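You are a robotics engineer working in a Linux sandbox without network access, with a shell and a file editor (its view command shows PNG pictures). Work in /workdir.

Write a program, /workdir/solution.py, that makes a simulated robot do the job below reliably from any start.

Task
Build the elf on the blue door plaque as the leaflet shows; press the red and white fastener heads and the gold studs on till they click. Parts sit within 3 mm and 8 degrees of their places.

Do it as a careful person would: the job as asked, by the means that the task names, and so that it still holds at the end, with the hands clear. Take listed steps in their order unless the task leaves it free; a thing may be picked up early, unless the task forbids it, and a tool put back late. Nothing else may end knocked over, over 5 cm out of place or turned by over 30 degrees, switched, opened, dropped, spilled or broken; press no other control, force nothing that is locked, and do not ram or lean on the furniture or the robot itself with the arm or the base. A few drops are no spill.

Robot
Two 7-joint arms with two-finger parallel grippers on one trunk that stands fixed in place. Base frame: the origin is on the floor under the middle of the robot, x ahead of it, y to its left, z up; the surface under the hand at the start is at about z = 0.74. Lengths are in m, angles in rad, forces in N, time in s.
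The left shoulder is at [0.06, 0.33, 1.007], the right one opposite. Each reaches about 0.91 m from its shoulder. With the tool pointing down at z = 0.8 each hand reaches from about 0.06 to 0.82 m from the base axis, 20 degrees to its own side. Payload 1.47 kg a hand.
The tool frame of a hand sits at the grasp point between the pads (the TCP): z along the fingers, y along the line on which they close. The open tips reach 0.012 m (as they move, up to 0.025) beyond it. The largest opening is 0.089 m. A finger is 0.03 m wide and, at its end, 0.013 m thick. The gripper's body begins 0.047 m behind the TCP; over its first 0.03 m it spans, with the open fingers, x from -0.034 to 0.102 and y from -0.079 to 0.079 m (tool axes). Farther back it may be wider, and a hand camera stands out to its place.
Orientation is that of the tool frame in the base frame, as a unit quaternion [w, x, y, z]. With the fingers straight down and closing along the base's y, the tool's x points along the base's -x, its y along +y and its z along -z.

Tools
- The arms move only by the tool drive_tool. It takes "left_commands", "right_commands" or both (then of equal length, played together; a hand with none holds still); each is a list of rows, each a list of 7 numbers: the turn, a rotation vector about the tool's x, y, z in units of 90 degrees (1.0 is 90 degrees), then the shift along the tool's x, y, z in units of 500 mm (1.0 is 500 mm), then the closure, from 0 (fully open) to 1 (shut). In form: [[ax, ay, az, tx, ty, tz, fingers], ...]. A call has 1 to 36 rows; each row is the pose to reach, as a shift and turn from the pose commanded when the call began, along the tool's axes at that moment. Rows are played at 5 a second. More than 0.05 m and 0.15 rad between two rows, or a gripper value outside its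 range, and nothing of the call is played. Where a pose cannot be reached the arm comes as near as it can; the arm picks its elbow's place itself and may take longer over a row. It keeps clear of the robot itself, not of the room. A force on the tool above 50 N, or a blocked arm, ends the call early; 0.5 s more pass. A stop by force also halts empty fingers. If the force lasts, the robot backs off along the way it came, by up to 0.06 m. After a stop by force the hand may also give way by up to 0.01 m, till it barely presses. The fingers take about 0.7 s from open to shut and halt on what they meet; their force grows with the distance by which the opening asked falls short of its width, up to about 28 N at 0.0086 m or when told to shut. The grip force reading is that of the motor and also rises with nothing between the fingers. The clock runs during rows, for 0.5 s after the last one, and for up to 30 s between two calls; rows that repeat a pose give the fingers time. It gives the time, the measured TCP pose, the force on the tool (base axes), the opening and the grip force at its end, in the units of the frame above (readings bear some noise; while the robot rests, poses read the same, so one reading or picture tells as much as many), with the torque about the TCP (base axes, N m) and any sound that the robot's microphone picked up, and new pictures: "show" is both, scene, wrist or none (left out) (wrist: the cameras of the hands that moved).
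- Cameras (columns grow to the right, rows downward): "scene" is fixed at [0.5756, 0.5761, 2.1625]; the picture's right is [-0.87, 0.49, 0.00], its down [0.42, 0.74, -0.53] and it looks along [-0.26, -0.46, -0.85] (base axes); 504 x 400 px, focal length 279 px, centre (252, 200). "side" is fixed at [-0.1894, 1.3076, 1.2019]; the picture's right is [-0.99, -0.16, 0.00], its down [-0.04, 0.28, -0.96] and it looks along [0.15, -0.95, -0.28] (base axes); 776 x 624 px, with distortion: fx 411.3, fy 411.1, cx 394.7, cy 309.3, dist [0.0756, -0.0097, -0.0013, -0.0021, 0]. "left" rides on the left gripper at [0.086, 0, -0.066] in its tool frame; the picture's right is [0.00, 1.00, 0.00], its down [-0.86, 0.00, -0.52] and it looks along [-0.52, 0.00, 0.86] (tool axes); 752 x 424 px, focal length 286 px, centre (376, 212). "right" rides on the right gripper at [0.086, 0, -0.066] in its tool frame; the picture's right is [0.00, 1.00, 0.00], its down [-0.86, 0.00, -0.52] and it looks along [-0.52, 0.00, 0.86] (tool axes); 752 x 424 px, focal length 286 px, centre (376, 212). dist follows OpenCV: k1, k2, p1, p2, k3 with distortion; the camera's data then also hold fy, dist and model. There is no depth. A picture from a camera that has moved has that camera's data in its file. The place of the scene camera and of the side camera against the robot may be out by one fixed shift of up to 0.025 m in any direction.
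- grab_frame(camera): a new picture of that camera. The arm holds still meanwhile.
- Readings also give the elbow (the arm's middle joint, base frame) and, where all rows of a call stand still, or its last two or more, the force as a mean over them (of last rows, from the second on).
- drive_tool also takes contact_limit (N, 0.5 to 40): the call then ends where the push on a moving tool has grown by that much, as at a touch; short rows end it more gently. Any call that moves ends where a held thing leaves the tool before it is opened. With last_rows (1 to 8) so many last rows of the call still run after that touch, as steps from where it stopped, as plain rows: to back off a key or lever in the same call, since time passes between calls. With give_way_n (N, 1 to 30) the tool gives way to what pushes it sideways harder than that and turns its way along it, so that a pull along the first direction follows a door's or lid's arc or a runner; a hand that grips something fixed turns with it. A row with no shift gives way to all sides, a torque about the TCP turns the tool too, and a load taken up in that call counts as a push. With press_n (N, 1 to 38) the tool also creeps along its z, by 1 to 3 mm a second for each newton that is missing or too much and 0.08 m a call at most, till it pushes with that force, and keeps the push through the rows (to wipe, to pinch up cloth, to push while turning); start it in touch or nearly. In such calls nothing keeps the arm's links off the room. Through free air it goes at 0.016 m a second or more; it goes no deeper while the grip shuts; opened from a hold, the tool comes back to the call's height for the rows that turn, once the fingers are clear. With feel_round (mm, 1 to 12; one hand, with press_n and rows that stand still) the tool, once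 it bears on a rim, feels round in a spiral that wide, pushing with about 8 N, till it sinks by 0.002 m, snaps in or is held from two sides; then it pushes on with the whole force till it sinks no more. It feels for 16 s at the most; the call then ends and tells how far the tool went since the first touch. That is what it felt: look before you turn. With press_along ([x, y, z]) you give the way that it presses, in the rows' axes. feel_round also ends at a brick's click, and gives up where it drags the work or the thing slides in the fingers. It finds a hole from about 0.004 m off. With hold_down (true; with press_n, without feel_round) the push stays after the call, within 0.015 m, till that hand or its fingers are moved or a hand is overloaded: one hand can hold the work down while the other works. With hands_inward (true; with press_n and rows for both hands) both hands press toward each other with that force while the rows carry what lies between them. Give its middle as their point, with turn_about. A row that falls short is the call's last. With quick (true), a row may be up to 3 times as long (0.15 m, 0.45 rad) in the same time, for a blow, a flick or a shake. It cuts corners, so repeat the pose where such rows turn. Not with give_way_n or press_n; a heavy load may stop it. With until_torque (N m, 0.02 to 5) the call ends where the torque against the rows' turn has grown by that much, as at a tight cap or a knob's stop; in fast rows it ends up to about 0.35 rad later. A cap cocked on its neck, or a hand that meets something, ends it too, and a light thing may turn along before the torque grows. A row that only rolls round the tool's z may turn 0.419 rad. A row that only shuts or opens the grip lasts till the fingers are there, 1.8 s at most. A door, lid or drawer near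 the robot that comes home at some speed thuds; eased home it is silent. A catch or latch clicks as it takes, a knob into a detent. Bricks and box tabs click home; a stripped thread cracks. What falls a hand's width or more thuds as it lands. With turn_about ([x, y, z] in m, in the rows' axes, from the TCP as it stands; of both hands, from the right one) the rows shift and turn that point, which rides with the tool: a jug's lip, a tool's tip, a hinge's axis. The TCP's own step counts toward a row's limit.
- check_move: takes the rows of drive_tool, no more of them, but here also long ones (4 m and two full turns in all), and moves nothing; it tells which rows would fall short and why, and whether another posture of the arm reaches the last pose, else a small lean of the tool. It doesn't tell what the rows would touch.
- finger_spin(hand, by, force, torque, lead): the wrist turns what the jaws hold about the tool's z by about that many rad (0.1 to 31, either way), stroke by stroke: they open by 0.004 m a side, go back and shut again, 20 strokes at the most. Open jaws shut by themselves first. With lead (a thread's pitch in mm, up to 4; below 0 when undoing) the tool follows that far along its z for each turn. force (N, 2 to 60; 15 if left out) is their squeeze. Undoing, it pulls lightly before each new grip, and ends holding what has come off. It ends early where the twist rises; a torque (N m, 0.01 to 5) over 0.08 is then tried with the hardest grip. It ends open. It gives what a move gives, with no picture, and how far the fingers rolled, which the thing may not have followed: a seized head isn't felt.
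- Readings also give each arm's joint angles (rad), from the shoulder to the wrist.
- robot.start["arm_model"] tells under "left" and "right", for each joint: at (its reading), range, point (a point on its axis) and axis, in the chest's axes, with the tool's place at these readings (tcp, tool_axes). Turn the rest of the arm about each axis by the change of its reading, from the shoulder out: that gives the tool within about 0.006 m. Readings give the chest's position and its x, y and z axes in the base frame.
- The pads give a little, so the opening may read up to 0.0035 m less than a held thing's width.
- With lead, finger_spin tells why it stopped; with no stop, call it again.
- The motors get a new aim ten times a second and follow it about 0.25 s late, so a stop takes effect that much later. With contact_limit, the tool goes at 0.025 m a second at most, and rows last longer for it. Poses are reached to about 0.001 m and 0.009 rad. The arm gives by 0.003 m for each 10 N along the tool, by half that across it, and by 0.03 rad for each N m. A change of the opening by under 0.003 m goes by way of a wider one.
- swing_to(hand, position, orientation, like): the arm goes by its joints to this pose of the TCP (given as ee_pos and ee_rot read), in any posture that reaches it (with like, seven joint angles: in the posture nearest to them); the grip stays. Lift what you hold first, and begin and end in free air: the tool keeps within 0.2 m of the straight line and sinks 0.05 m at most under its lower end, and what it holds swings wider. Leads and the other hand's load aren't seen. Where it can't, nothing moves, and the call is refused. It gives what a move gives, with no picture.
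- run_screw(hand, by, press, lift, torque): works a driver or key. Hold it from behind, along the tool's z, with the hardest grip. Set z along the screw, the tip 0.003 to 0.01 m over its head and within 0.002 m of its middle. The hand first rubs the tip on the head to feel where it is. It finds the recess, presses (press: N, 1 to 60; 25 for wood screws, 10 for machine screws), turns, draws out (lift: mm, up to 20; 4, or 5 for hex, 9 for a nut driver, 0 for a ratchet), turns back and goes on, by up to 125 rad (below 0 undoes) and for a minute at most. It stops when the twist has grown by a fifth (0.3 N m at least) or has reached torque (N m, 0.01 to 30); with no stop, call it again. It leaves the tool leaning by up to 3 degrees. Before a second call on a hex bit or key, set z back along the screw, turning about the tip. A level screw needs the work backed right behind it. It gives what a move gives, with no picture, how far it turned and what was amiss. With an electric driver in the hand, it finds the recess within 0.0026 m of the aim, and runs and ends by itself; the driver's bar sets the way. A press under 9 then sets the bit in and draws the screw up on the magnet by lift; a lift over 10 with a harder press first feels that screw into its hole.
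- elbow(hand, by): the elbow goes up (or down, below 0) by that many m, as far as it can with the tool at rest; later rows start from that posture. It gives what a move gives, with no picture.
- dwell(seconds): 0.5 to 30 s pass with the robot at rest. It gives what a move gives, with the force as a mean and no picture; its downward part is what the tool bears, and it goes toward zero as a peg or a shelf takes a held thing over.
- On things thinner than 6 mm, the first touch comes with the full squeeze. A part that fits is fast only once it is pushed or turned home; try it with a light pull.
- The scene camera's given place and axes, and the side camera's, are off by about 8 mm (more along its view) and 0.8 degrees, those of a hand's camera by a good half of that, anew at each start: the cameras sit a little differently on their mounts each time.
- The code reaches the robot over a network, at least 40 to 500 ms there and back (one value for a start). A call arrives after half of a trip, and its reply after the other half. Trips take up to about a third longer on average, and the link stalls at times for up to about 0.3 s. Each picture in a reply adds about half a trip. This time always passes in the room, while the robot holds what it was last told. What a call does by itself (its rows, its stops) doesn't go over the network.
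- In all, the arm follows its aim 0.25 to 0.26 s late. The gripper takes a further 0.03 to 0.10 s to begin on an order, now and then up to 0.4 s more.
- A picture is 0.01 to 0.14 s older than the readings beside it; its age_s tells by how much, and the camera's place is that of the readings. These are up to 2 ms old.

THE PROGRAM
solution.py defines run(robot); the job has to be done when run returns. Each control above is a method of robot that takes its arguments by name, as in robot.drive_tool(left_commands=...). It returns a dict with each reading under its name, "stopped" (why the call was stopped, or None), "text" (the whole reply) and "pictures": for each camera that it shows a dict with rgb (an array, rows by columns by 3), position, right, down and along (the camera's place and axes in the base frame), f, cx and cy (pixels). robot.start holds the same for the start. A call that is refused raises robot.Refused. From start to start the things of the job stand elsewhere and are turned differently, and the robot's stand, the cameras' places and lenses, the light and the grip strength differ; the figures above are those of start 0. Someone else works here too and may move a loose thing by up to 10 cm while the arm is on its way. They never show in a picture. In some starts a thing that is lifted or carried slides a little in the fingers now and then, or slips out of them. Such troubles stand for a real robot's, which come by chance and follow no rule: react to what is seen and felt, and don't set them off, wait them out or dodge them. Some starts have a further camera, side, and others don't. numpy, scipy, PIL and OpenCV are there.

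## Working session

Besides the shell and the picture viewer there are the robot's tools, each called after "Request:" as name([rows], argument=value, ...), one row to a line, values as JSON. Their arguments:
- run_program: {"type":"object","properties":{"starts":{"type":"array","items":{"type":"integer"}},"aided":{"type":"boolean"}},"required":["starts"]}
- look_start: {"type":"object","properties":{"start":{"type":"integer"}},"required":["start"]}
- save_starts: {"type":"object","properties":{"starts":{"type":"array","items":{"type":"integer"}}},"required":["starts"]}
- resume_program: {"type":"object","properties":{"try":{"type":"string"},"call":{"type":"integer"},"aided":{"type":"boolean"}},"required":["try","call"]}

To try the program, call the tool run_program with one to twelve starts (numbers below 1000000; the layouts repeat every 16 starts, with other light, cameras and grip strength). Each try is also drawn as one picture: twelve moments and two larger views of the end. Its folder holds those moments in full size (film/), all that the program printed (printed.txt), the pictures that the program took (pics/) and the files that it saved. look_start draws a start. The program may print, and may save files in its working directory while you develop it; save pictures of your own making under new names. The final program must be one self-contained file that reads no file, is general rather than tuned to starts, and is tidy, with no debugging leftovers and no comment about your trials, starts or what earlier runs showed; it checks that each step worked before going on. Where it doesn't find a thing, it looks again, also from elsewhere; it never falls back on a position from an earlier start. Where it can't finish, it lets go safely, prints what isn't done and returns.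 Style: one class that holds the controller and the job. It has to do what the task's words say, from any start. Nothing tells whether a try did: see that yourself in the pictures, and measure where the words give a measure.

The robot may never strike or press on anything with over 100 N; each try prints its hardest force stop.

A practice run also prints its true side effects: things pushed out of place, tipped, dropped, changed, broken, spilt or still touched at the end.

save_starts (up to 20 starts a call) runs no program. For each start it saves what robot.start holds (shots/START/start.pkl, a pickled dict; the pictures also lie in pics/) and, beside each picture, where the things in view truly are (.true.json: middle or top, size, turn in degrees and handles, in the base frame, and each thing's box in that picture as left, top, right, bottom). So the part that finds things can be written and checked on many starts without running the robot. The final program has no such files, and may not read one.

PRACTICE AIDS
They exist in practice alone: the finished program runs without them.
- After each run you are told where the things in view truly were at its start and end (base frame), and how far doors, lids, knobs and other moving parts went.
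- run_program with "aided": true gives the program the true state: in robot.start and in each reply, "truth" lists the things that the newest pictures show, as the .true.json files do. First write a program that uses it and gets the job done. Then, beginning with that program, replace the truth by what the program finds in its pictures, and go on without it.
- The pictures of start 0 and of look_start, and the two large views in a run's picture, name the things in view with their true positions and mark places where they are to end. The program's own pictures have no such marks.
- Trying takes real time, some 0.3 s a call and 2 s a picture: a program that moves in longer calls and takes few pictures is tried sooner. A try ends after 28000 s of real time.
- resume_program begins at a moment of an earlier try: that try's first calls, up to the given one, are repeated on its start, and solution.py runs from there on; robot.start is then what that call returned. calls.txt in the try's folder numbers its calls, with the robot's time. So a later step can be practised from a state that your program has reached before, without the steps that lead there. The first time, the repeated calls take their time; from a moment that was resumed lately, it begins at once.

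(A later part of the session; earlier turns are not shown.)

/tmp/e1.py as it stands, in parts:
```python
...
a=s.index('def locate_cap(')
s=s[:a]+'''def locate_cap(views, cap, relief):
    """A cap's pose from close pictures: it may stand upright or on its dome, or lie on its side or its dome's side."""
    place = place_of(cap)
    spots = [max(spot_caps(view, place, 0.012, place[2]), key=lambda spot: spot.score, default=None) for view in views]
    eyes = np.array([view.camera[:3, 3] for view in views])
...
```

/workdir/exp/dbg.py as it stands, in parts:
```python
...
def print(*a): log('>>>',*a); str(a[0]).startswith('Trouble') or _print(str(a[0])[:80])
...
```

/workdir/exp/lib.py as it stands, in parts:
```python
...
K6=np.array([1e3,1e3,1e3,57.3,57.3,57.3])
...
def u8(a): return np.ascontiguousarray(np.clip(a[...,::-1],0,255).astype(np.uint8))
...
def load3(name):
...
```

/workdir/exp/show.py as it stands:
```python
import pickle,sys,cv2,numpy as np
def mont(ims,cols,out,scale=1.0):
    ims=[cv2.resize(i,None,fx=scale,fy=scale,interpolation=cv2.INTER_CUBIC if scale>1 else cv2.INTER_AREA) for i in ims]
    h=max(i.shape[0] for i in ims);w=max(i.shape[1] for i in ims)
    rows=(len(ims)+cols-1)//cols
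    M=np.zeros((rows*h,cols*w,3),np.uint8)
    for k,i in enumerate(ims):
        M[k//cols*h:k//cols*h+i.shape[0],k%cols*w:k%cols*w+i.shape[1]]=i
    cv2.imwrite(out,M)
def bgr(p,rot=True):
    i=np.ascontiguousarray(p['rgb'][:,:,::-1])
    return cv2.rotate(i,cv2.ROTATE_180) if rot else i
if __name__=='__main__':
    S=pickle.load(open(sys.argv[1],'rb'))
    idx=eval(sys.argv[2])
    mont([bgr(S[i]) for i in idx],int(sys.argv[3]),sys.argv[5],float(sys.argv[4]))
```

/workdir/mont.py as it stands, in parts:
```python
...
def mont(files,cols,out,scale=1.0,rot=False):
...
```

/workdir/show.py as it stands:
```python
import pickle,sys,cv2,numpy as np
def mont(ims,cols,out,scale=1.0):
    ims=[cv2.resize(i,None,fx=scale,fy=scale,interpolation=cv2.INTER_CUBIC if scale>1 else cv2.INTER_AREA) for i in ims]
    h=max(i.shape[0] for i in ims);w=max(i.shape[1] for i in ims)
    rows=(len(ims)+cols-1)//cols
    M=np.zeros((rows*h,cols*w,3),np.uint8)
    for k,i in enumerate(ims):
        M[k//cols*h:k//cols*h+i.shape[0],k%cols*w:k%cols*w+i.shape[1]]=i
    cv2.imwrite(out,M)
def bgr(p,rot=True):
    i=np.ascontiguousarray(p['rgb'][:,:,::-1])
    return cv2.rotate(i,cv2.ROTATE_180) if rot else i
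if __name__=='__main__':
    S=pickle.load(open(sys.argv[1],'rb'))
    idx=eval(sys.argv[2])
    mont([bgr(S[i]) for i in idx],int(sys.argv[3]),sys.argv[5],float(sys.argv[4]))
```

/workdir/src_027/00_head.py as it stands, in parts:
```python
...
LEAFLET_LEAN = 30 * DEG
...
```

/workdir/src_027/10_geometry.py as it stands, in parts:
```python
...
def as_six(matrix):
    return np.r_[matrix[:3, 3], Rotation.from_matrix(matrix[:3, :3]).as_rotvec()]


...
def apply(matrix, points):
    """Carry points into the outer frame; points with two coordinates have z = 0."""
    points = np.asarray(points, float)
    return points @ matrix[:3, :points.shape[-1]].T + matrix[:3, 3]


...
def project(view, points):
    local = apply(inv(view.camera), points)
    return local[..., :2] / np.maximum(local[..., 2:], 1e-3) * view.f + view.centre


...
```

Request:
run_program(starts=[200,201,202,203,204,205,206,207])

```text
start 200: the program ran to its end; ended at 2109 s after 1080 calls; force stops 0; side effects: none; picture: runs/028_start200/film.png
truly, at the start (base frame, m): door plaque middle [0.676, 0.073, 0.756], turned 90.0 degrees; elf hand middle [0.582, -0.279, 0.749], turned 6.0 degrees; elf boot middle [0.79, -0.338, 0.754], turned 15.0 degrees; elf hand middle [0.652, 0.464, 0.758], turned -152.0 degrees; elf boot middle [0.729, 0.316, 0.749], turned -3.0 degrees; elf sleeve middle [0.562, -0.173, 0.749], turned 176.0 degrees; elf sleeve middle [0.649, 0.303, 0.756], turned -109.0 degrees; elf thigh middle [0.828, 0.33, 0.753], turned 108.0 degrees; elf thigh middle [0.518, 0.5, 0.747], turned -48.0 degrees; elf tunic middle [0.703, -0.143, 0.762], turned -161.0 degrees; elf head middle [0.81, 0.514, 0.76], turned 94.0 degrees; fastener head middle [0.795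, -0.253, 0.751], turned 45.0 degrees; fastener head middle [0.721, -0.255, 0.751], turned 135.0 degrees; fastener head middle [0.869, -0.066, 0.745], turned -114.0 degrees; fastener head middle [0.505, -0.341, 0.751], turned -62.0 degrees; fastener head middle [0.635, -0.41, 0.745], turned 20.0 degrees
truly, at the end (base frame, m): door plaque middle [0.676, 0.073, 0.756], turned 90.0 degrees; elf hand middle [0.69, 0.156, 0.762], turned 91.0 degrees; elf boot middle [0.793, 0.119, 0.762], turned 90.0 degrees; elf hand middle [0.692, -0.01, 0.762], turned 90.0 degrees; elf boot middle [0.793, 0.028, 0.762], turned 90.0 degrees; elf sleeve middle [0.656, 0.024, 0.757], turned 110.0 degrees; elf sleeve middle [0.655, 0.122, 0.757], turned -109.0 degrees; elf thigh middle [0.743, 0.046, 0.757], turned -16.0 degrees; elf thigh middle [0.742, 0.101, 0.757], turned -164.0 degrees; elf tunic middle [0.687, 0.073, 0.767], turned 90.0 degrees; elf head middle [0.81, 0.514, 0.76], turned 94.0 degrees; large stud middle [0.814, 0.112, 0.771], turned 82.0 degrees; cow catcher middle [0.536, -0.66, 0.753], turned -84.0 degrees; cab roof middle [0.645, -0.625, 0.75], turned -94.0 degrees; parts board middle [0.691, 0.401, 0.747], turned -92.0 degrees; coal bunker middle [0.535, -0.755, 0.755], turned -95.0 degrees
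Not done: red fastener head at the right hip, head.

start 201: the program ran to its end; ended at 1068 s after 478 calls; force stops 0; side effects: none; picture: runs/028_start201/film.png
truly, at the start (base frame, m): door plaque middle [0.562, 0.127, 0.756], turned -89.0 degrees; elf hand middle [0.759, -0.146, 0.743], turned -16.0 degrees; elf boot middle [0.472, -0.25, 0.749], turned -172.0 degrees; elf hand middle [0.511, 0.523, 0.758], turned -155.0 degrees; elf boot middle [0.609, 0.363, 0.749], turned -145.0 degrees; elf sleeve middle [0.48, -0.347, 0.743], turned 124.0 degrees; elf sleeve middle [0.724, 0.374, 0.746], turned 118.0 degrees; elf thigh middle [0.418, 0.363, 0.755], turned -116.0 degrees; elf thigh middle [0.381, 0.466, 0.748], turned 8.0 degrees; elf tunic middle [0.6, -0.097, 0.763], turned -30.0 degrees; elf head middle [0.683, 0.595, 0.756], turned 105.0 degrees; fastener head middle [0.374, -0.253, 0.745], turned 40.0 degrees; fastener head middle [0.522, -0.144, 0.751], turned 47.0 degrees; fastener head middle [0.384, -0.339, 0.745], turned 155.0 degrees; fastener head middle [0.603, -0.307, 0.751], turned 146.0 degrees; fastener head middle [0.358, 0.029, 0.745], turned -10.0 degrees
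truly, at the end (base frame, m): door plaque middle [0.562, 0.127, 0.756], turned -89.0 degrees; elf hand middle [0.548, 0.044, 0.762], turned -89.0 degrees; elf boot middle [0.445, 0.08, 0.762], turned -89.0 degrees; elf hand middle [0.546, 0.21, 0.762], turned -89.0 degrees; elf boot middle [0.443, 0.17, 0.762], turned -89.0 degrees; elf sleeve middle [0.581, 0.177, 0.757], turned -69.0 degrees; elf sleeve middle [0.583, 0.078, 0.757], turned 72.0 degrees; elf thigh middle [0.496, 0.098, 0.757], turned -162.0 degrees; elf thigh middle [0.495, 0.153, 0.757], turned -15.0 degrees; elf tunic middle [0.551, 0.128, 0.767], turned -89.0 degrees; elf head middle [0.653, 0.138, 0.774], turned -88.0 degrees; fastener head middle [0.512, 0.149, 0.771], turned -4.0 degrees; fastener head middle [0.588, 0.159, 0.771], turned 148.0 degrees; fastener head middle [0.589, 0.097, 0.771], turned 31.0 degrees; fastener head middle [0.513, 0.104, 0.771], turned -106.0 degrees; fastener head middle [0.574, 0.195, 0.771], turned -120.0 degrees
The elf is built.

start 202: the program ran to its end; ended at 1423 s after 553 calls; force stops 0; side effects: none; picture: runs/028_start202/film.png
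truly, at the start (base frame, m): door plaque middle [0.674, 0.122, 0.756], turned -88.0 degrees; elf hand middle [0.531, -0.227, 0.749], turned -69.0 degrees; elf boot middle [0.749, -0.299, 0.749], turned 69.0 degrees; elf hand middle [0.527, 0.386, 0.758], turned -106.0 degrees; elf boot middle [0.679, 0.359, 0.756], turned -102.0 degrees; elf sleeve middle [0.541, -0.387, 0.743], turned -169.0 degrees; elf sleeve middle [0.852, 0.426, 0.743], turned 116.0 degrees; elf thigh middle [0.619, 0.582, 0.746], turned -10.0 degrees; elf thigh middle [0.488, 0.569, 0.748], turned 76.0 degrees; elf tunic middle [0.766, -0.135, 0.763], turned -180.0 degrees; elf head middle [0.76, 0.551, 0.758], turned -173.0 degrees; fastener head middle [0.499, -0.046, 0.751], turned 127.0 degrees; fastener head middle [0.652, -0.197, 0.751], turned -100.0 degrees; fastener head middle [0.577, -0.081, 0.751], turned -45.0 degrees; fastener head middle [0.602, -0.191, 0.751], turned 30.0 degrees; fastener head middle [0.638, -0.287, 0.751], turned -2.0 degrees
truly, at the end (base frame, m): door plaque middle [0.673, 0.122, 0.756], turned -88.0 degrees; elf hand middle [0.661, 0.039, 0.762], turned -87.0 degrees; elf boot middle [0.558, 0.073, 0.762], turned -88.0 degrees; elf hand middle [0.655, 0.204, 0.762], turned -88.0 degrees; elf boot middle [0.554, 0.164, 0.762], turned -88.0 degrees; elf sleeve middle [0.695, 0.074, 0.757], turned -107.0 degrees; elf sleeve middle [0.692, 0.173, 0.757], turned 112.0 degrees; elf thigh middle [0.608, 0.093, 0.757], turned -162.0 degrees; elf thigh middle [0.606, 0.148, 0.757], turned -14.0 degrees; elf tunic middle [0.663, 0.122, 0.767], turned -88.0 degrees; elf head middle [0.765, 0.134, 0.774], turned -88.0 degrees; fastener head middle [0.625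, 0.098, 0.771], turned 81.0 degrees; fastener head middle [0.623, 0.143, 0.771], turned -108.0 degrees; fastener head middle [0.699, 0.154, 0.771], turned 13.0 degrees; fastener head middle [0.701, 0.092, 0.771], turned 35.0 degrees; fastener head middle [0.689, 0.055, 0.771], turned 151.0 degrees
The elf is built.

start 203: the program ran to its end; ended at 1289 s after 542 calls; force stops 0; side effects: none; picture: runs/028_start203/film.png
truly, at the start (base frame, m): door plaque middle [0.602, -0.025, 0.756], turned -90.0 degrees; elf hand middle [0.567, -0.475, 0.748], turned -112.0 degrees; elf boot middle [0.688, -0.468, 0.751], turned -63.0 degrees; elf hand middle [0.544, 0.364, 0.758], turned -147.0 degrees; elf boot middle [0.588, 0.205, 0.758], turned 128.0 degrees; elf sleeve middle [0.507, -0.344, 0.749], turned -167.0 degrees; elf sleeve middle [0.794, 0.156, 0.743], turned 87.0 degrees; elf thigh middle [0.476, 0.179, 0.753], turned 92.0 degrees; elf thigh middle [0.441, 0.35, 0.754], turned -34.0 degrees; elf tunic middle [0.722, -0.288, 0.763], turned 128.0 degrees; elf head middle [0.678, 0.445, 0.758], turned 102.0 degrees; fastener head middle [0.522, -0.277, 0.751], turned 45.0 degrees; fastener head middle [0.428, -0.336, 0.745], turned 45.0 degrees; fastener head middle [0.46, -0.185, 0.745], turned 130.0 degrees; fastener head middle [0.565, -0.313, 0.751], turned -53.0 degrees; fastener head middle [0.466, -0.454, 0.751], turned 91.0 degrees
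truly, at the end (base frame, m): door plaque middle [0.601, -0.025, 0.756], turned -90.0 degrees; elf hand middle [0.586, -0.108, 0.762], turned -90.0 degrees; elf boot middle [0.484, -0.07, 0.762], turned -90.0 degrees; elf hand middle [0.586, 0.057, 0.762], turned -90.0 degrees; elf boot middle [0.484, 0.02, 0.762], turned -90.0 degrees; elf sleeve middle [0.621, 0.024, 0.757], turned 110.0 degrees; elf sleeve middle [0.621, -0.075, 0.757], turned 71.0 degrees; elf thigh middle [0.535, -0.053, 0.757], turned 16.0 degrees; elf thigh middle [0.535, 0.002, 0.757], turned -16.0 degrees; elf tunic middle [0.59, -0.025, 0.767], turned -90.0 degrees; elf head middle [0.693, -0.017, 0.774], turned -89.0 degrees; fastener head middle [0.552, -0.048, 0.771], turned -135.0 degrees; fastener head middle [0.628, -0.056, 0.771], turned -75.0 degrees; fastener head middle [0.552, -0.003, 0.771], turned 151.0 degrees; fastener head middle [0.518, 0.007, 0.771], turned -14.0 degrees; fastener head middle [0.615, 0.042, 0.771], turned -60.0 degrees
The elf is built.

start 204: the program ran to its end; ended at 1241 s after 565 calls; force stops 0; side effects: none; picture: runs/028_start204/film.png
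truly, at the start (base frame, m): door plaque middle [0.689, 0.131, 0.756], turned -88.0 degrees; elf hand middle [0.562, -0.254, 0.749], turned 36.0 degrees; elf boot middle [0.813, -0.29, 0.754], turned -72.0 degrees; elf hand middle [0.56, 0.614, 0.747], turned 6.0 degrees; elf boot middle [0.651, 0.383, 0.758], turned -4.0 degrees; elf sleeve middle [0.588, -0.105, 0.749], turned -127.0 degrees; elf sleeve middle [0.761, 0.373, 0.749], turned 46.0 degrees; elf thigh middle [0.545, 0.37, 0.755], turned -22.0 degrees; elf thigh middle [0.532, 0.493, 0.748], turned 127.0 degrees; elf tunic middle [0.815, -0.146, 0.762], turned -10.0 degrees; elf head middle [0.811, 0.579, 0.758], turned -94.0 degrees; fastener head middle [0.652, -0.176, 0.751], turned 104.0 degrees; fastener head middle [0.525, -0.268, 0.745], turned 147.0 degrees; fastener head middle [0.632, -0.338, 0.745], turned 85.0 degrees; fastener head middle [0.606, -0.187, 0.751], turned 39.0 degrees; fastener head middle [0.511, -0.194, 0.745], turned -39.0 degrees
truly, at the end (base frame, m): door plaque middle [0.689, 0.131, 0.756], turned -88.0 degrees; elf hand middle [0.676, 0.047, 0.762], turned -88.0 degrees; elf boot middle [0.572, 0.082, 0.762], turned -89.0 degrees; elf hand middle [0.672, 0.213, 0.762], turned -89.0 degrees; elf boot middle [0.57, 0.173, 0.762], turned -89.0 degrees; elf sleeve middle [0.71, 0.082, 0.757], turned -108.0 degrees; elf sleeve middle [0.707, 0.181, 0.757], turned -69.0 degrees; elf thigh middle [0.621, 0.156, 0.757], turned -15.0 degrees; elf thigh middle [0.623, 0.102, 0.757], turned 17.0 degrees; elf tunic middle [0.677, 0.13, 0.767], turned -88.0 degrees; elf head middle [0.78, 0.142, 0.774], turned -88.0 degrees; fastener head middle [0.64, 0.107, 0.771],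 turned -124.0 degrees; fastener head middle [0.716, 0.101, 0.771], turned 74.0 degrees; fastener head middle [0.639, 0.152, 0.771], turned -108.0 degrees; fastener head middle [0.714, 0.163, 0.771], turned 22.0 degrees; fastener head middle [0.606, 0.096, 0.771], turned 93.0 degrees
The elf is built.

start 205: the program ran to its end; ended at 1318 s after 522 calls; force stops 0; side effects: none; picture: runs/028_start205/film.png
truly, at the start (base frame, m): door plaque middle [0.614, 0.027, 0.756], turned -90.0 degrees; elf hand middle [0.499, -0.298, 0.749], turned 146.0 degrees; elf boot middle [0.441, -0.44, 0.747], turned -32.0 degrees; elf hand middle [0.543, 0.288, 0.749], turned 158.0 degrees; elf boot middle [0.452, 0.433, 0.751], turned -12.0 degrees; elf sleeve middle [0.534, -0.174, 0.749], turned -146.0 degrees; elf sleeve middle [0.547, 0.482, 0.747], turned 139.0 degrees; elf thigh middle [0.769, 0.226, 0.749], turned -3.0 degrees; elf thigh middle [0.434, 0.29, 0.746], turned 86.0 degrees; elf tunic middle [0.773, -0.37, 0.756], turned -97.0 degrees; elf head middle [0.728, 0.464, 0.758], turned 132.0 degrees; fastener head middle [0.59, -0.373, 0.751], turned 80.0 degrees; fastener head middle [0.411, -0.252, 0.745], turned 49.0 degrees; fastener head middle [0.559, -0.123, 0.745], turned -117.0 degrees; fastener head middle [0.715, -0.178, 0.751], turned -170.0 degrees; fastener head middle [0.591, -0.267, 0.751], turned 167.0 degrees
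truly, at the end (base frame, m): door plaque middle [0.614, 0.027, 0.756], turned -90.0 degrees; elf hand middle [0.599, -0.057, 0.762], turned -89.0 degrees; elf boot middle [0.497, -0.019, 0.762], turned -90.0 degrees; elf hand middle [0.598, 0.109, 0.762], turned -90.0 degrees; elf boot middle [0.495, 0.071, 0.762], turned -89.0 degrees; elf sleeve middle [0.633, 0.076, 0.757], turned -70.0 degrees; elf sleeve middle [0.634, -0.022, 0.757], turned -109.0 degrees; elf thigh middle [0.547, -0.001, 0.757], turned 17.0 degrees; elf thigh middle [0.547, 0.054, 0.757], turned -15.0 degrees; elf tunic middle [0.602, 0.027, 0.767], turned -89.0 degrees; elf head middle [0.706, 0.036, 0.774], turned -89.0 degrees; fastener head middle [0.64, 0.058, 0.771], turned 13.0 degrees; fastener head middle [0.564, 0.049, 0.771], turned 63.0 degrees; fastener head middle [0.64, -0.004, 0.771], turned -100.0 degrees; fastener head middle [0.564, 0.004, 0.771], turned -166.0 degrees; fastener head middle [0.628, -0.041, 0.771], turned -153.0 degrees
The elf is built.

start 206: the program ran to its end; ended at 1188 s after 508 calls; force stops 0; side effects: none; picture: runs/028_start206/film.png
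truly, at the start (base frame, m): door plaque middle [0.559, -0.032, 0.756], turned -88.0 degrees; elf hand middle [0.429, -0.253, 0.749], turned -91.0 degrees; elf boot middle [0.69, -0.481, 0.747], turned -7.0 degrees; elf hand middle [0.523, 0.352, 0.758], turned -145.0 degrees; elf boot middle [0.588, 0.205, 0.758], turned -5.0 degrees; elf sleeve middle [0.443, -0.508, 0.743], turned 96.0 degrees; elf sleeve middle [0.771, 0.26, 0.743], turned 160.0 degrees; elf thigh middle [0.414, 0.159, 0.748], turned -43.0 degrees; elf thigh middle [0.41, 0.333, 0.749], turned -55.0 degrees; elf tunic middle [0.553, -0.322, 0.761], turned -9.0 degrees; elf head middle [0.661, 0.418, 0.76], turned 13.0 degrees; fastener head middle [0.429, -0.413, 0.751], turned 48.0 degrees; fastener head middle [0.377, -0.516, 0.745], turned -24.0 degrees; fastener head middle [0.431, -0.337, 0.751], turned 39.0 degrees; fastener head middle [0.426, -0.372, 0.751], turned 162.0 degrees; fastener head middle [0.497, -0.262, 0.751], turned 19.0 degrees
truly, at the end (base frame, m): door plaque middle [0.559, -0.033, 0.756], turned -88.0 degrees; elf hand middle [0.546, -0.116, 0.762], turned -88.0 degrees; elf boot middle [0.443, -0.082, 0.762], turned -87.0 degrees; elf hand middle [0.541, 0.049, 0.762], turned -88.0 degrees; elf boot middle [0.439, 0.008, 0.762], turned -88.0 degrees; elf sleeve middle [0.577, 0.017, 0.757], turned -68.0 degrees; elf sleeve middle [0.581, -0.081, 0.757], turned 72.0 degrees; elf thigh middle [0.491, -0.008, 0.757], turned -14.0 degrees; elf thigh middle [0.493, -0.063, 0.757], turned 18.0 degrees; elf tunic middle [0.548, -0.033, 0.767], turned -88.0 degrees; elf head middle [0.65, -0.022, 0.774], turned -88.0 degrees; fastener head middle [0.586, -0.063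, 0.771], turned -82.0 degrees; fastener head middle [0.509, -0.012, 0.771], turned -126.0 degrees; fastener head middle [0.51, -0.057, 0.771], turned -168.0 degrees; fastener head middle [0.476, -0.068, 0.771], turned 51.0 degrees; fastener head middle [0.575, -0.1, 0.771], turned 67.0 degrees
The elf is built.

start 207: the program ran to its end; ended at 1911 s after 838 calls; force stops 0; side effects: none; picture: runs/028_start207/film.png
truly, at the start (base frame, m): door plaque middle [0.724, 0.115, 0.756], turned 92.0 degrees; elf hand middle [0.536, -0.221, 0.748], turned -40.0 degrees; elf boot middle [0.848, -0.343, 0.746], turned -98.0 degrees; elf hand middle [0.678, 0.621, 0.746], turned 45.0 degrees; elf boot middle [0.613, 0.332, 0.754], turned 8.0 degrees; elf sleeve middle [0.633, -0.326, 0.747], turned -159.0 degrees; elf sleeve middle [0.727, 0.362, 0.758], turned 39.0 degrees; elf thigh middle [0.586, 0.482, 0.754], turned -114.0 degrees; elf thigh middle [0.665, 0.485, 0.755], turned 156.0 degrees; elf tunic middle [0.79, -0.111, 0.763], turned -94.0 degrees; elf head middle [0.897, 0.527, 0.757], turned 18.0 degrees; fastener head middle [0.749, -0.349, 0.745], turned 138.0 degrees; fastener head middle [0.513, -0.175, 0.745], turned -178.0 degrees; fastener head middle [0.625, -0.265, 0.751], turned -165.0 degrees; fastener head middle [0.695, -0.194, 0.751], turned -123.0 degrees; fastener head middle [0.716, -0.235, 0.751], turned 172.0 degrees
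truly, at the end (base frame, m): door plaque middle [0.723, 0.117, 0.756], turned 92.0 degrees; elf hand middle [0.735, 0.2, 0.762], turned 93.0 degrees; elf boot middle [0.839, 0.167, 0.762], turned 93.0 degrees; elf hand middle [0.741, 0.035, 0.762], turned 92.0 degrees; elf boot middle [0.842, 0.076, 0.762], turned 92.0 degrees; elf sleeve middle [0.705, 0.067, 0.757], turned 112.0 degrees; elf sleeve middle [0.701, 0.165, 0.757], turned -107.0 degrees; elf thigh middle [0.789, 0.147, 0.757], turned -161.0 degrees; elf thigh middle [0.791, 0.092, 0.757], turned 166.0 degrees; elf tunic middle [0.735, 0.117, 0.767], turned 92.0 degrees; elf head middle [0.632, 0.105, 0.774], turned 93.0 degrees; fastener head middle [0.698, 0.085, 0.771], turned -75.0 degrees; fastener head middle [0.695, 0.147, 0.771], turned 103.0 degrees; fastener head middle [0.771, 0.141, 0.771], turned -107.0 degrees; fastener head middle [0.707, 0.184, 0.771], turned 163.0 degrees; fastener head middle [0.712, 0.049, 0.771], turned 168.0 degrees
The elf is built.
```

```bash
cd /workdir; for n in 200 201 202 203 204 205 206 207; do echo "== $n snaps $(grep -c snap runs/028_start$n/log.txt)"; grep -E ">>>" runs/028_start$n/log.txt | cut -c1-110 | sed 's/>>> Trouble: //' | head -24; done
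```

```text
== 200 snaps 9
[88|811] the fingers have no proper hold of the red fastener head.
[109|995] the fingers have no proper hold of the red fastener head.
[113|1008] there is no way to take the red fastener head to its seat.
[117|1023] there is no way to take the red fastener head to its seat.
[121|1036] there is no way to take the red fastener head to its seat.
[145|1131] no red fastener head is to be seen.
[149|1148] there is no way to take the red fastener head to its seat.
[153|1163] there is no way to take the red fastener head to its seat.
[157|1178] there is no way to take the red fastener head to its seat.
[161|1193] there is no way to take the red fastener head to its seat.
[185|1290] no red fastener head is to be seen.
[189|1306] there is no way to take the red fastener head to its seat.
[193|1322] there is no way to take the red fastener head to its seat.
[197|1338] there is no way to take the red fastener head to its seat.
[201|1352] there is no way to take the red fastener head to its seat.
[225|1450] no red fastener head is to be seen.
[229|1466] there is no way to take the red fastener head to its seat.
[233|1482] there is no way to take the red fastener head to its seat.
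[237|1498] there is no way to take the red fastener head to its seat.
[241|1513] there is no way to take the red fastener head to its seat.
[265|1614] no red fastener head is to be seen.
[269|1631] there is no way to take the red fastener head to its seat.
[273|1646] there is no way to take the red fastener head to its seat.
[277|1662] there is no way to take the red fastener head to its seat.
== 201 snaps 10
[106|1068] >>> The elf is built.
== 202 snaps 10
[49|449] the fingers have no proper hold of the boot.
[79|848] the gold stud slipped out of the fingers.
[126|1422] >>> The elf is built.
== 203 snaps 10
[113|1225] the head slipped out of the fingers.
[121|1288] >>> The elf is built.
== 204 snaps 10
[21|143] the fingers have no proper hold of the thigh.
[75|642] the white fastener head slipped out of the fingers.
[113|1076] the white fastener head isn't where it was.
[133|1241] >>> The elf is built.
== 205 snaps 10
[53|502] the fingers have no proper hold of the boot (mirrored).
[62|599] the boot (mirrored) slipped out of the fingers.
[119|1318] >>> The elf is built.
== 206 snaps 10
[49|413] the boot slipped out of the fingers.
[117|1188] >>> The elf is built.
== 207 snaps 10
[70|625] the fingers have no proper hold of the boot.
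[76|670] the boot slipped out of the fingers.
[81|695] the boot slipped out of the fingers.
[103|956] the white fastener head has moved.
[145|1464] the white fastener head slipped out of the fingers.
[149|1485] the white fastener head isn't where it was.
[157|1544] the white fastener head isn't where it was.
[161|1558] there is no way to take the white fastener head to its seat.
[165|1576] there is no way to take the white fastener head to its seat.
[202|1911] >>> The elf is built.
```

```bash
cd /workdir; awk -F'[[|]' '$2>=82 && $2<=117' runs/028_start200/log.txt | grep -vE "plaque|SWING|FLIP" | cut -c1-175; cat src/15_caps.py
```

```text
[83|755]  cap gold 0.78 [ 475.3 -207.3  745.5] 0 ['gold', 'gold']
[83|755] PLAN gold stud left 2.9 w 14.0 ov 4.0 [169.7  30.    0. ] -> right ankle [-164.9   30.     0. ] 
[84|761]  last 0.86 [-0.2  0.2 -0. ] [-0.1  0.1  0. ]
[84|767]   squeeze 11.0 -> 14.4 F 6 dt 1.2 dz 0.2 [-0.3  0.2]  [ 0.1 -0.1 -0.2]
[84|768]   squeeze 0.0 -> 14.4 F 28 dt 1.2 dz 0.2 [-0.3  0.2]  [0.8 0.8 0.2]
[84|770]  held w 14.4 [0.2 0.  0.5]
[85|774]  load 0.57 [-0.4  0.9 -0.2] [ 0. -0.  0.]
[85|779]   drive [1, 6] err [-0.3  0.5  2.7] w 14.4  ['heard: snap']
[87|797]  cap red 0.73 [870.6 -66.3 745.5] 0 ['red', 'red']
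[87|797] PLAN red fastener head right 5.6 w 15.0 ov 3.5 [-165.   40.    0.] -> rest [557.  132.6 761. ] 0 [-60.  40.   0.] 
[88|803]  last 0.83 [ 0.   0.2 -0. ] [-0.   0.1  0. ]
[88|809]   squeeze 12.0 -> 13.7 F 4 dt 1.2 dz -0.2 [-0.4  0.2]  [0.5 0.2 0.7]
[88|810]   drive [] err [-0.4  0.  -0.6] w 0.0 stopped in row 1 (right hand): the held thing left the tool; the commanded pose is now the measured one 
[88|810]   squeeze 0.0 -> 0.0 F 23 dt 1.3 dz -0.2 [-0.4  0.2]  [ 0.7 -0.3  0.5]
[88|811]   squeeze 22.0 -> 22.2 F 0 dt 1.2 dz -0.2 [-0.4  0.2]  [-0.1 -0.4 -0.3]
[88|811] >>> Trouble: the fingers have no proper hold of the red fastener head.
[90|816] round [866.6 -64.6 749. ] hea0.99 red0.91 whi0.90 gol0.81 red0.94
[92|826]  cap red 0.81 [ 795.6 -253.2  751.5] 0 ['red', 'red']
[92|826] PLAN red fastener head right 1.2 w 14.0 ov 4.0 [133.  30.   0.] -> right shoulder [-89.9  30.    0. ] 
[93|832]  last 0.80 [ 0.5 -0.1 -0. ] [ 0.1 -0.  -0. ]
[93|837]   squeeze 11.0 -> 13.6 F 8 dt 1.2 dz 0.1 [-0.1 -0.3]  [ 0.  -0.6 -0.1]
[93|839]   squeeze 0.0 -> 13.6 F 27 dt 1.2 dz 0.1 [-0.1 -0.3]  [-0.3 -0.7  0.2]
[93|841]  held w 13.6 [0.  0.  0.3]
[94|847]  load 0.79 [ 1.4 -1.5  0.8] [0. 0. 0.]
[94|852]   drive [1, 6] err [-1.  -0.2  2.9] w 13.6  ['heard: snap']
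[96|870]  cap white 0.64 [ 531.4 -188.1  751.5] 0 ['white', 'white']
[96|870] PLAN white fastener head left 1.2 w 14.0 ov 4.0 [61. 30.  0.] -> right knee [105.1  30.    0. ] 
[97|875]  last 0.90 [0.8 0.1 0. ] [0.2 0.1 0. ]
[97|880]   squeeze 11.0 -> 13.7 F 7 dt 1.1 dz 0.3 [-0.3  0.3]  [-0.3  0.1 -0.8]
[97|881]   squeeze 0.0 -> 13.7 F 28 dt 1.2 dz 0.3 [-0.3  0.3]  [-0.2  0.1  0.1]
[97|884]  held w 13.7 [0.2 0.  0.6]
[98|887]  load 0.51 [ 1.1 -0.6  0.6] [-0.  0. -0.]
[98|892]   drive [1, 6] err [-0.5  0.1  2.5] w 13.7 stopped in row 11 (left hand): the force on the tool changed by as much as was asked; the commanded pose now lies on the ro
[100|906]  cap red 0.84 [ 505.6 -341.3  751.5] 0 ['red', 'red']
[100|906] PLAN red fastener head right 1.6 w 14.0 ov 4.0 [-104.1   30.    -0. ] -> left hip [165.1  30.    0. ] 
[101|910]  last 0.82 [-0.   0.2 -0. ] [-0.  0.  0.]
[101|915]   squeeze 11.0 -> 14.1 F 8 dt 1.2 dz -0.1 [ 0.1 -0.3]  [0.2 0.8 0.4]
[101|916]   squeeze 0.0 -> 14.1 F 28 dt 1.1 dz -0.1 [ 0.1 -0.3]  [-0.5 -0.6  0.3]
[101|919]  held w 14.1 [ 0.1  0.  -0.1]
[102|923]  load 0.57 [-0.2 -0.2 -0.1] [-0.  -0.1 -0. ]
[102|928]   drive [1, 6] err [0.3 0.1 2.9] w 14.1  ['heard: snap']
[104|943]  cap gold 0.70 [ 501.6 -148.4  751.5] 0 ['gold', 'gold']
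[104|943] PLAN gold stud left 2.0 w 14.0 ov 4.0 [39.6 30.  -0. ] -> left ankle [165.1  30.    0. ] 
[105|950]  last 0.79 [ 0.3 -0.3 -0. ] [ 0.1 -0.   0. ]
[105|955]   squeeze 11.0 -> 14.6 F 8 dt 1.2 dz -0.4 [-0.6 -0.4]  [0.  0.  0.2]
[105|956]   squeeze 0.0 -> 14.6 F 27 dt 1.2 dz -0.4 [-0.6 -0.4]  [0.1 0.3 0.7]
[105|958]  held w 14.6 [ 0.6  0.  -0. ]
[106|964]  load 0.75 [1.3 0.4 0.7] [-0.  0.  0.]
[106|969]   drive [1, 6] err [-0.2  0.3  3. ] w 14.6  ['heard: snap']
[108|982]  cap red 0.78 [880.4 -63.4 745.5] 0 ['red', 'red']
[108|982] PLAN red fastener head right 12.8 w 15.0 ov 3.5 [-120.   50.   15.] -> rest [767.  -17.4 761. ] 0 [-90.  50.  15.] 
[109|987]  last 0.84 [-0.1  0.3 -0. ] [0.1 0.1 0. ]
[109|993]   squeeze 12.0 -> 11.9 F 1 dt 1.2 dz -0.7 [-0.4 -0.4]  [-0.1 -0.5  0.5]
[109|994]   squeeze 0.0 -> 0.0 F 22 dt 1.2 dz -0.7 [-0.4 -0.4]  [ 0.3  1.1 -0.9]
[109|995]   squeeze 22.0 -> 21.9 F 0 dt 1.3 dz -0.7 [-0.4 -0.4]  [ 0.  -0.1  0.2]
[109|995] >>> Trouble: the fingers have no proper hold of the red fastener head.
[111|1001] round [880.1 -63.9 749. ] hea0.99 red0.94
[113|1008]  cap red 0.71 [885.1 -57.4 745.5] 0 ['red', 'red']
[113|1008] PLAN red fastener head left inf w 14.0 ov 4.5 [ 10.7  -0.  180. ] -> right hip [-89.9   0.  180. ] 
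[113|1008] >>> Trouble: there is no way to take the red fastener head to its seat.
[115|1016] round [884.6 -57.1 749. ] hea0.99 red0.93
[117|1023]  cap red 0.77 [885.2 -57.5 745.5] 0 ['red', 'red']
[117|1023] PLAN red fastener head left inf w 14.0 ov 4.5 [  0.6  -0.  180. ] -> right hip [-89.9   0.  180. ] 
[117|1023] >>> Trouble: there is no way to take the red fastener head to its seat.


# ---------------------------------------------------------------- caps: the fastener heads and the studs

def make_cap(colour, noun, dome):
    """A cap's frame is in its middle, with z toward the dome, which is so many mm high; bottom spans its body."""
    rings = [(6.9, -5.5), (6.9, 1.8), (5.9, 1.8 + 0.5 * dome), (3.7, 1.8 + 0.86 * dome), (1, 1.8 + dome)]
    outline = circle((0, 0), CAP_RADIUS)
    return Record(kind=colour, name=f"{colour} {noun}", middle=np.zeros(2), outline=outline, flat=False,
                  face_down=False, grips=None, top=np.vstack([face(outline, z * MM) for z in range(-5, 6)]),
                  bottom=np.vstack([at_height(circle((0, 0), radius, 24), z) for radius, z in rings]) * MM)


CAPS = {"red": make_cap("red", "fastener head", 3.7), "white": make_cap("white", "fastener head", 3.7),
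        "gold": make_cap("gold", "stud", 4.7)}


def edge_field(view, blur):
    """Each pixel's edge direction as a doubled angle, of length 1 where the edge stands well out of the grain."""
    smooth = cv2.GaussianBlur(np.log(view.rgb + 30), (0, 0), blur)
    gx, gy = (cv2.Sobel(smooth, cv2.CV_32F, *order) for order in ((1, 0), (0, 1)))
    power = (gx ** 2 + gy ** 2).sum(-1)
    field = np.dstack([(gx ** 2 - gy ** 2).sum(-1), 2 * (gx * gy).sum(-1)])
    return field * (view.free / (power + 12 * np.percentile(power[::4, ::4], 35) + 1e-3))[..., None]


def across_sight(view, points):
    """Pixel steps for one metre in two directions across the line of sight to each point."""
    sight = unit(points - view.camera[:3, 3])
    first = unit(np.cross(sight, view.camera[:3, 1]))
    return [(project(view, points + MM * way) - project(view, points)) / MM for way in (first, np.cross(sight, first))]


def roundness(view, field, points):
    """How well the picture's edges follow a cap-sized ring round each point, from -1 to 1."""
    middle, (first, second) = project(view, points), across_sight(view, points)
    total = 0
    for cos, sin in heading(np.arange(20) * 18 * DEG):
        way = cos * first + sin * second
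        angle = np.arctan2(way[..., 1], way[..., 0])
        total += np.max([(sample(field, middle + way * radius) * heading(2 * angle)).sum(-1)
                         for radius in (CAP_RADIUS - 0.3 * MM, CAP_RADIUS + 0.9 * MM)], 0)
    return total / 20


def cap_tones(view, point, rings=((2, 6), (3.5, 12), (5, 18))):
    """The picture's colours on rings round a point; each ring is a radius in mm and a count."""
    first, second = across_sight(view, point)
    spots = np.vstack([circle((0, 0), radius * MM, count) for radius, count in rings])
    return sample(view.rgb, project(view, point) + spots[:, :1] * first + spots[:, 1:] * second)


def cap_colour(tones):
    red, yellow = tint(tones).T
    if np.percentile(red, 70) > max(0.11, 1.5 * np.median(yellow)):
        return "red"
    if np.percentile(yellow, 65) > 0.135 and np.median(red) > 0.03:
        return "gold"
    if np.percentile(abs(yellow), 35) < 0.045 and abs(np.median(red)) < 0.06 and np.percentile(tones, 65) > 125:
        return "white"
    return None


def spot_caps(view, middle, half, level):
    """Round things of a cap's size and colour in a stretch of the table, taken to lie at this height."""
    grid = ground_grid(middle, half, 1.5 * MM)
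    points = np.float32(at_height(grid.xy, level))
    usable = (sample(view.free, project(view, points)) > 0.9) & (unit(points - view.camera[:3, 3])[..., 2] < -0.6)
    if not usable.any():
        return []
    score = np.zeros(grid.shape, np.float32)
    score[usable] = roundness(view, edge_field(view, 0.7 * MM * view.f / (view.camera[2, 3] - level)), points[usable])
    score = cv2.GaussianBlur(score, (0, 0), 0.6)
    peaks = (score > 0.5) & (score == cv2.dilate(score, disc(6)))
    spots = [Record(place=place.astype(float), score=value, colour=cap_colour(cap_tones(view, place)), view=view)
             for place, value in zip(points[peaks], score[peaks])]
    return [spot for spot in spots if spot.colour]


def cap_edges(view, body, reach):
    """Points on the rim of a cap's picture: outward normal, how far out the nearest edge lies along it, and weight."""
    hull = cv2.convexHull(np.float32(project(view, body)))[:, 0].astype(float)
    step = cv2.arcLength(np.float32(hull), True) / 47.9
    behind, spots, ahead = (along_outline(hull, step, shift * step) for shift in (-0.5, 0, 0.5))
    normals = unit(ahead - behind) @ np.array([[0, -1], [1, 0]])
    normals *= np.sign(((spots - spots.mean(0)) * normals).sum())
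    steps = np.arange(-reach - 1, reach + 1.1, 0.25)
    line = spots[:, None] + normals[:, None] * steps[:, None]
    profile = sum(sample(view.rgb, line + side * (ahead - behind)[:, None]) for side in (-0.35, 0, 0.35)) / 3
    fall, mean = profile[:, :-6] - profile[:, 6:], (profile[:, :-6] + profile[:, 6:]) / 2
    darker = (fall * unit(mean)).sum(-1)
    hue = np.linalg.norm(fall - darker[..., None] * unit(mean), axis=-1)
    # The edge of a cap's shadow changes no hue and is brighter outside, so it counts for little.
    slope = np.hypot(5 * hue, np.maximum(darker, -0.2 * darker)) / np.sqrt(np.linalg.norm(mean, axis=-1) + 30)
    steps = steps[3:-3]
    peak = np.argmax(slope * (1 - 0.3 * (steps / reach) ** 2), 1)
    top = slope.max(1)
    visible = sample(view.free, spots) > 0.9
    return Record(normals=normals, level=(spots * normals).sum(1) + steps[peak], offset=steps[peak], visible=visible,
                  weight=top ** 2 / (top ** 2 + 0.8 ** 2) * visible)


def fit_cap(views, shape, guess, spread):
    """Refine a cap's pose on its rim. spread is how far the guess may be out, in the cap's frame."""
    # The last unknown is by how many pixels blur makes the rim swell.
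    trust, state = 1 / np.r_[spread, 0.15], np.zeros(6)

    def at(values):
        return guess @ nudge(np.r_[values[:5], 0])

    def residuals(values, seen):
        body = apply(at(values), shape.bottom)
        return np.concatenate([(project(view, body) @ edge.normals.T).max(0) + values[5] - edge.level
                               for view, edge in zip(views, seen)])

    for reach in (4, 3, 2, 1.5):
        seen = [cap_edges(view, apply(at(state), shape.bottom), reach) for view in views]
        error, strength = residuals(state, seen), np.concatenate([edge.weight for edge in seen])
        slopes = np.stack([(residuals(state + step * axis, seen) - error) / step
                           for step, axis in zip((1e-4, 1e-4, 1e-4, 0.02, 0.02, 1), np.eye(6))], 1)
        change = np.zeros(6)
        for _ in range(4):
            weight = strength / (1 + ((error + slopes @ change) / (0.35 * reach)) ** 2) ** 2 / (0.6 * reach) ** 2
            normal = slopes.T @ (slopes * weight[:, None]) + np.diag(trust ** 2)
            change = -np.linalg.solve(normal, slopes.T @ (error * weight) + trust ** 2 * state)
        state += change
    seen = [cap_edges(view, apply(at(state), shape.bottom), 2.5) for view in views]
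    hits = sum((edge.weight * np.exp(-((edge.offset - state[5]) / 0.8) ** 2)).sum() for edge in seen)
    return Record(pose=at(state), score=hits / max(sum(edge.visible.sum() for edge in seen), 24 * len(views)))


def hole_darkness(view, point):
    """How much darker than its surroundings a spot of a cap is, from 0 to 1."""
    inner, outer = (cap_tones(view, point, rings).max(1) for rings in (((0, 1), (1.1, 6)), ((4.6, 12),)))
    return 1 - np.median(inner) / np.percentile(outer, 30)


def cap_pose(place, yaw, slope):
    """A cap whose axis leans by slope from the upright; its y stays level."""
    return pose(Rotation.from_euler("ZY", (yaw, slope)).as_matrix(), place)


def locate_cap(views, cap, relief):
    """A cap's pose from close pictures: it may stand upright or on its dome, or lie on its side or its dome's side."""
    place = place_of(cap)
    spots = [max(spot_caps(view, place, 0.012, place[2]), key=lambda spot: spot.score, default=None) for view in views]
    eyes = np.array([view.camera[:3, 3] for view in views])
    if all(spots) and len(spots) > 1:
        across = [np.eye(3) - np.outer(way, way) for way in unit(np.array([spot.place for spot in spots]) - eyes)]
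        place = np.linalg.solve(sum(across), sum(matrix @ eye for matrix, eye in zip(across, eyes)))
    sight = place - eyes.mean(0)

    def fit_as(yaw, slope):
        """The height of what the cap rests on is known better than the pictures tell it, so that one is preferred."""
        start = resting = cap_pose(place, yaw * DEG, slope * DEG)
        for _ in range(2):
            floor = relief.widened[2][cell_index(relief.grid, resting[:3, 3])]
            resting = moved(resting, sight * (floor - underside(cap.shape, resting)) / sight[2])
        lying = 0 < slope < 180
        swivel = 0.3 if lying else 0.002
        spread = np.sqrt((start[:3, :3].T ** 2) @ np.square((4 * MM, 4 * MM, 0.05 * MM)))
        fits = [fit_cap(views, cap.shape, resting, (*spread, swivel, 0.002)),
                fit_cap(views, cap.shape, raised(start, -2 * MM), (5 * MM, 5 * MM, 5 * MM, swivel, 0.002))]
        fits[1].score -= 0.12 if abs(fits[1].pose[2, 3] - resting[2, 3]) > 5.5 * MM else 0.3
        fit = best_of(fits)
        # Where the socket faces a camera, it has to show as a dark spot.
        axis, socket = fit.pose[:3, 2], apply(fit.pose, (0, 0, -CAP_HEIGHT / 2))
        darks = [hole_darkness(view, socket) for view, eye in zip(views, eyes) if unit(socket - eye) @ axis > 0.4]
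        dark = np.mean(darks) if darks else 0.1
        bonus = 0.5 * np.clip(dark, -0.2, 0.4) - 0.15 if lying else 0.7 * dark - 0.25 if slope else 0
        return Record(shape=cap.shape, pose=cap_pose(fit.pose[:3, 3], np.arctan2(axis[1], axis[0]), slope * DEG),
                      score=fit.score + bonus)

    standing = best_of((fit_as(0, 0), fit_as(0, 180)))
    if standing.score > 0.62:
        return standing
    return best_of([standing] + [fit_as(yaw, slope) for yaw in range(0, 360, 30) for slope in (90, 110)])


def cap_on_peg(views, shape, seat):
    """Whether a cap of the right kind stands on the peg of this seat."""
    fit = fit_cap(views, shape, raised(seat, MM), (1.5 * MM, 1.5 * MM, 1.5 * MM, 0.1, 0.1))
    colours = [cap_colour(cap_tones(view, fit.pose[:3, 3])) for view in views]
    return fit.score > 0.45 and shape.kind in colours and np.linalg.norm((fit.pose - seat)[:2, 3]) < 3 * MM
```

```bash
cd /workdir; for r in 025_start120 024_start120 023_start120 022_start120; do grep -A4 -E "cap red [0-9.]* \[ ?8[67][0-9]" runs/$r/log.txt | cut -c1-150 | head -8; done; cat > exp/t2.py <<'E'
exec(open('exp/lib.py').read())
for r in ('025_start120','028_start200'):
    S,st=load3(r); print(as_six(st.leaflet)*K6,as_six(st.plaque)*K6)
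P=np.array((.875,-.064,.7455)); ims=[]
for n in (85,87,106,108,111,112):
    v=S[n]; im=u8(v.rgb)
    for b in (0,.02,.05):
        L=apply(st.leaflet,[(b*np.tan(LEAFLET_LEAN),y,b) for y in(-.215,.215)]); u=np.int32(project(v,np.linspace(*L,30))); cv2.polylines(im,[u],False,(255,0,255))
    ims.append(im)
mont(ims,2,'v/a.png')
E
./py exp/t2.py
```

```text
[92|810]  cap red 0.70 [870.2 -66.3 745.5] 0 ['red', 'red']
[92|810] PLAN red fastener head right 3.8 w 14.0 ov 4.0 [174.8  50.    0. ] -> right shoulder [-89.4  50.   -0. ] 
[93|815]  last 0.78 [ 0.7  0.3 -0. ] [ 0.4  0.3 -0. ]
[93|821]   squeeze 11.0 -> 13.9 F 5 dt 1.2 dz -0.2 [-0.1  0.2]  [-0.5 -0.5  2.2]
[93|822]   squeeze 0.0 -> 13.9 F 20 dt 1.3 dz -0.2 [-0.1  0.2]  [-0.3 -0.6  1.9]
[905.74  67.54 740.     0.     0.     1.5 ] [677.11  72.54 754.     0.     0.    90.57]
[904.02  92.61 740.     0.     0.     0.  ] [677.02  72.61 754.     0.     0.    90.12]
```

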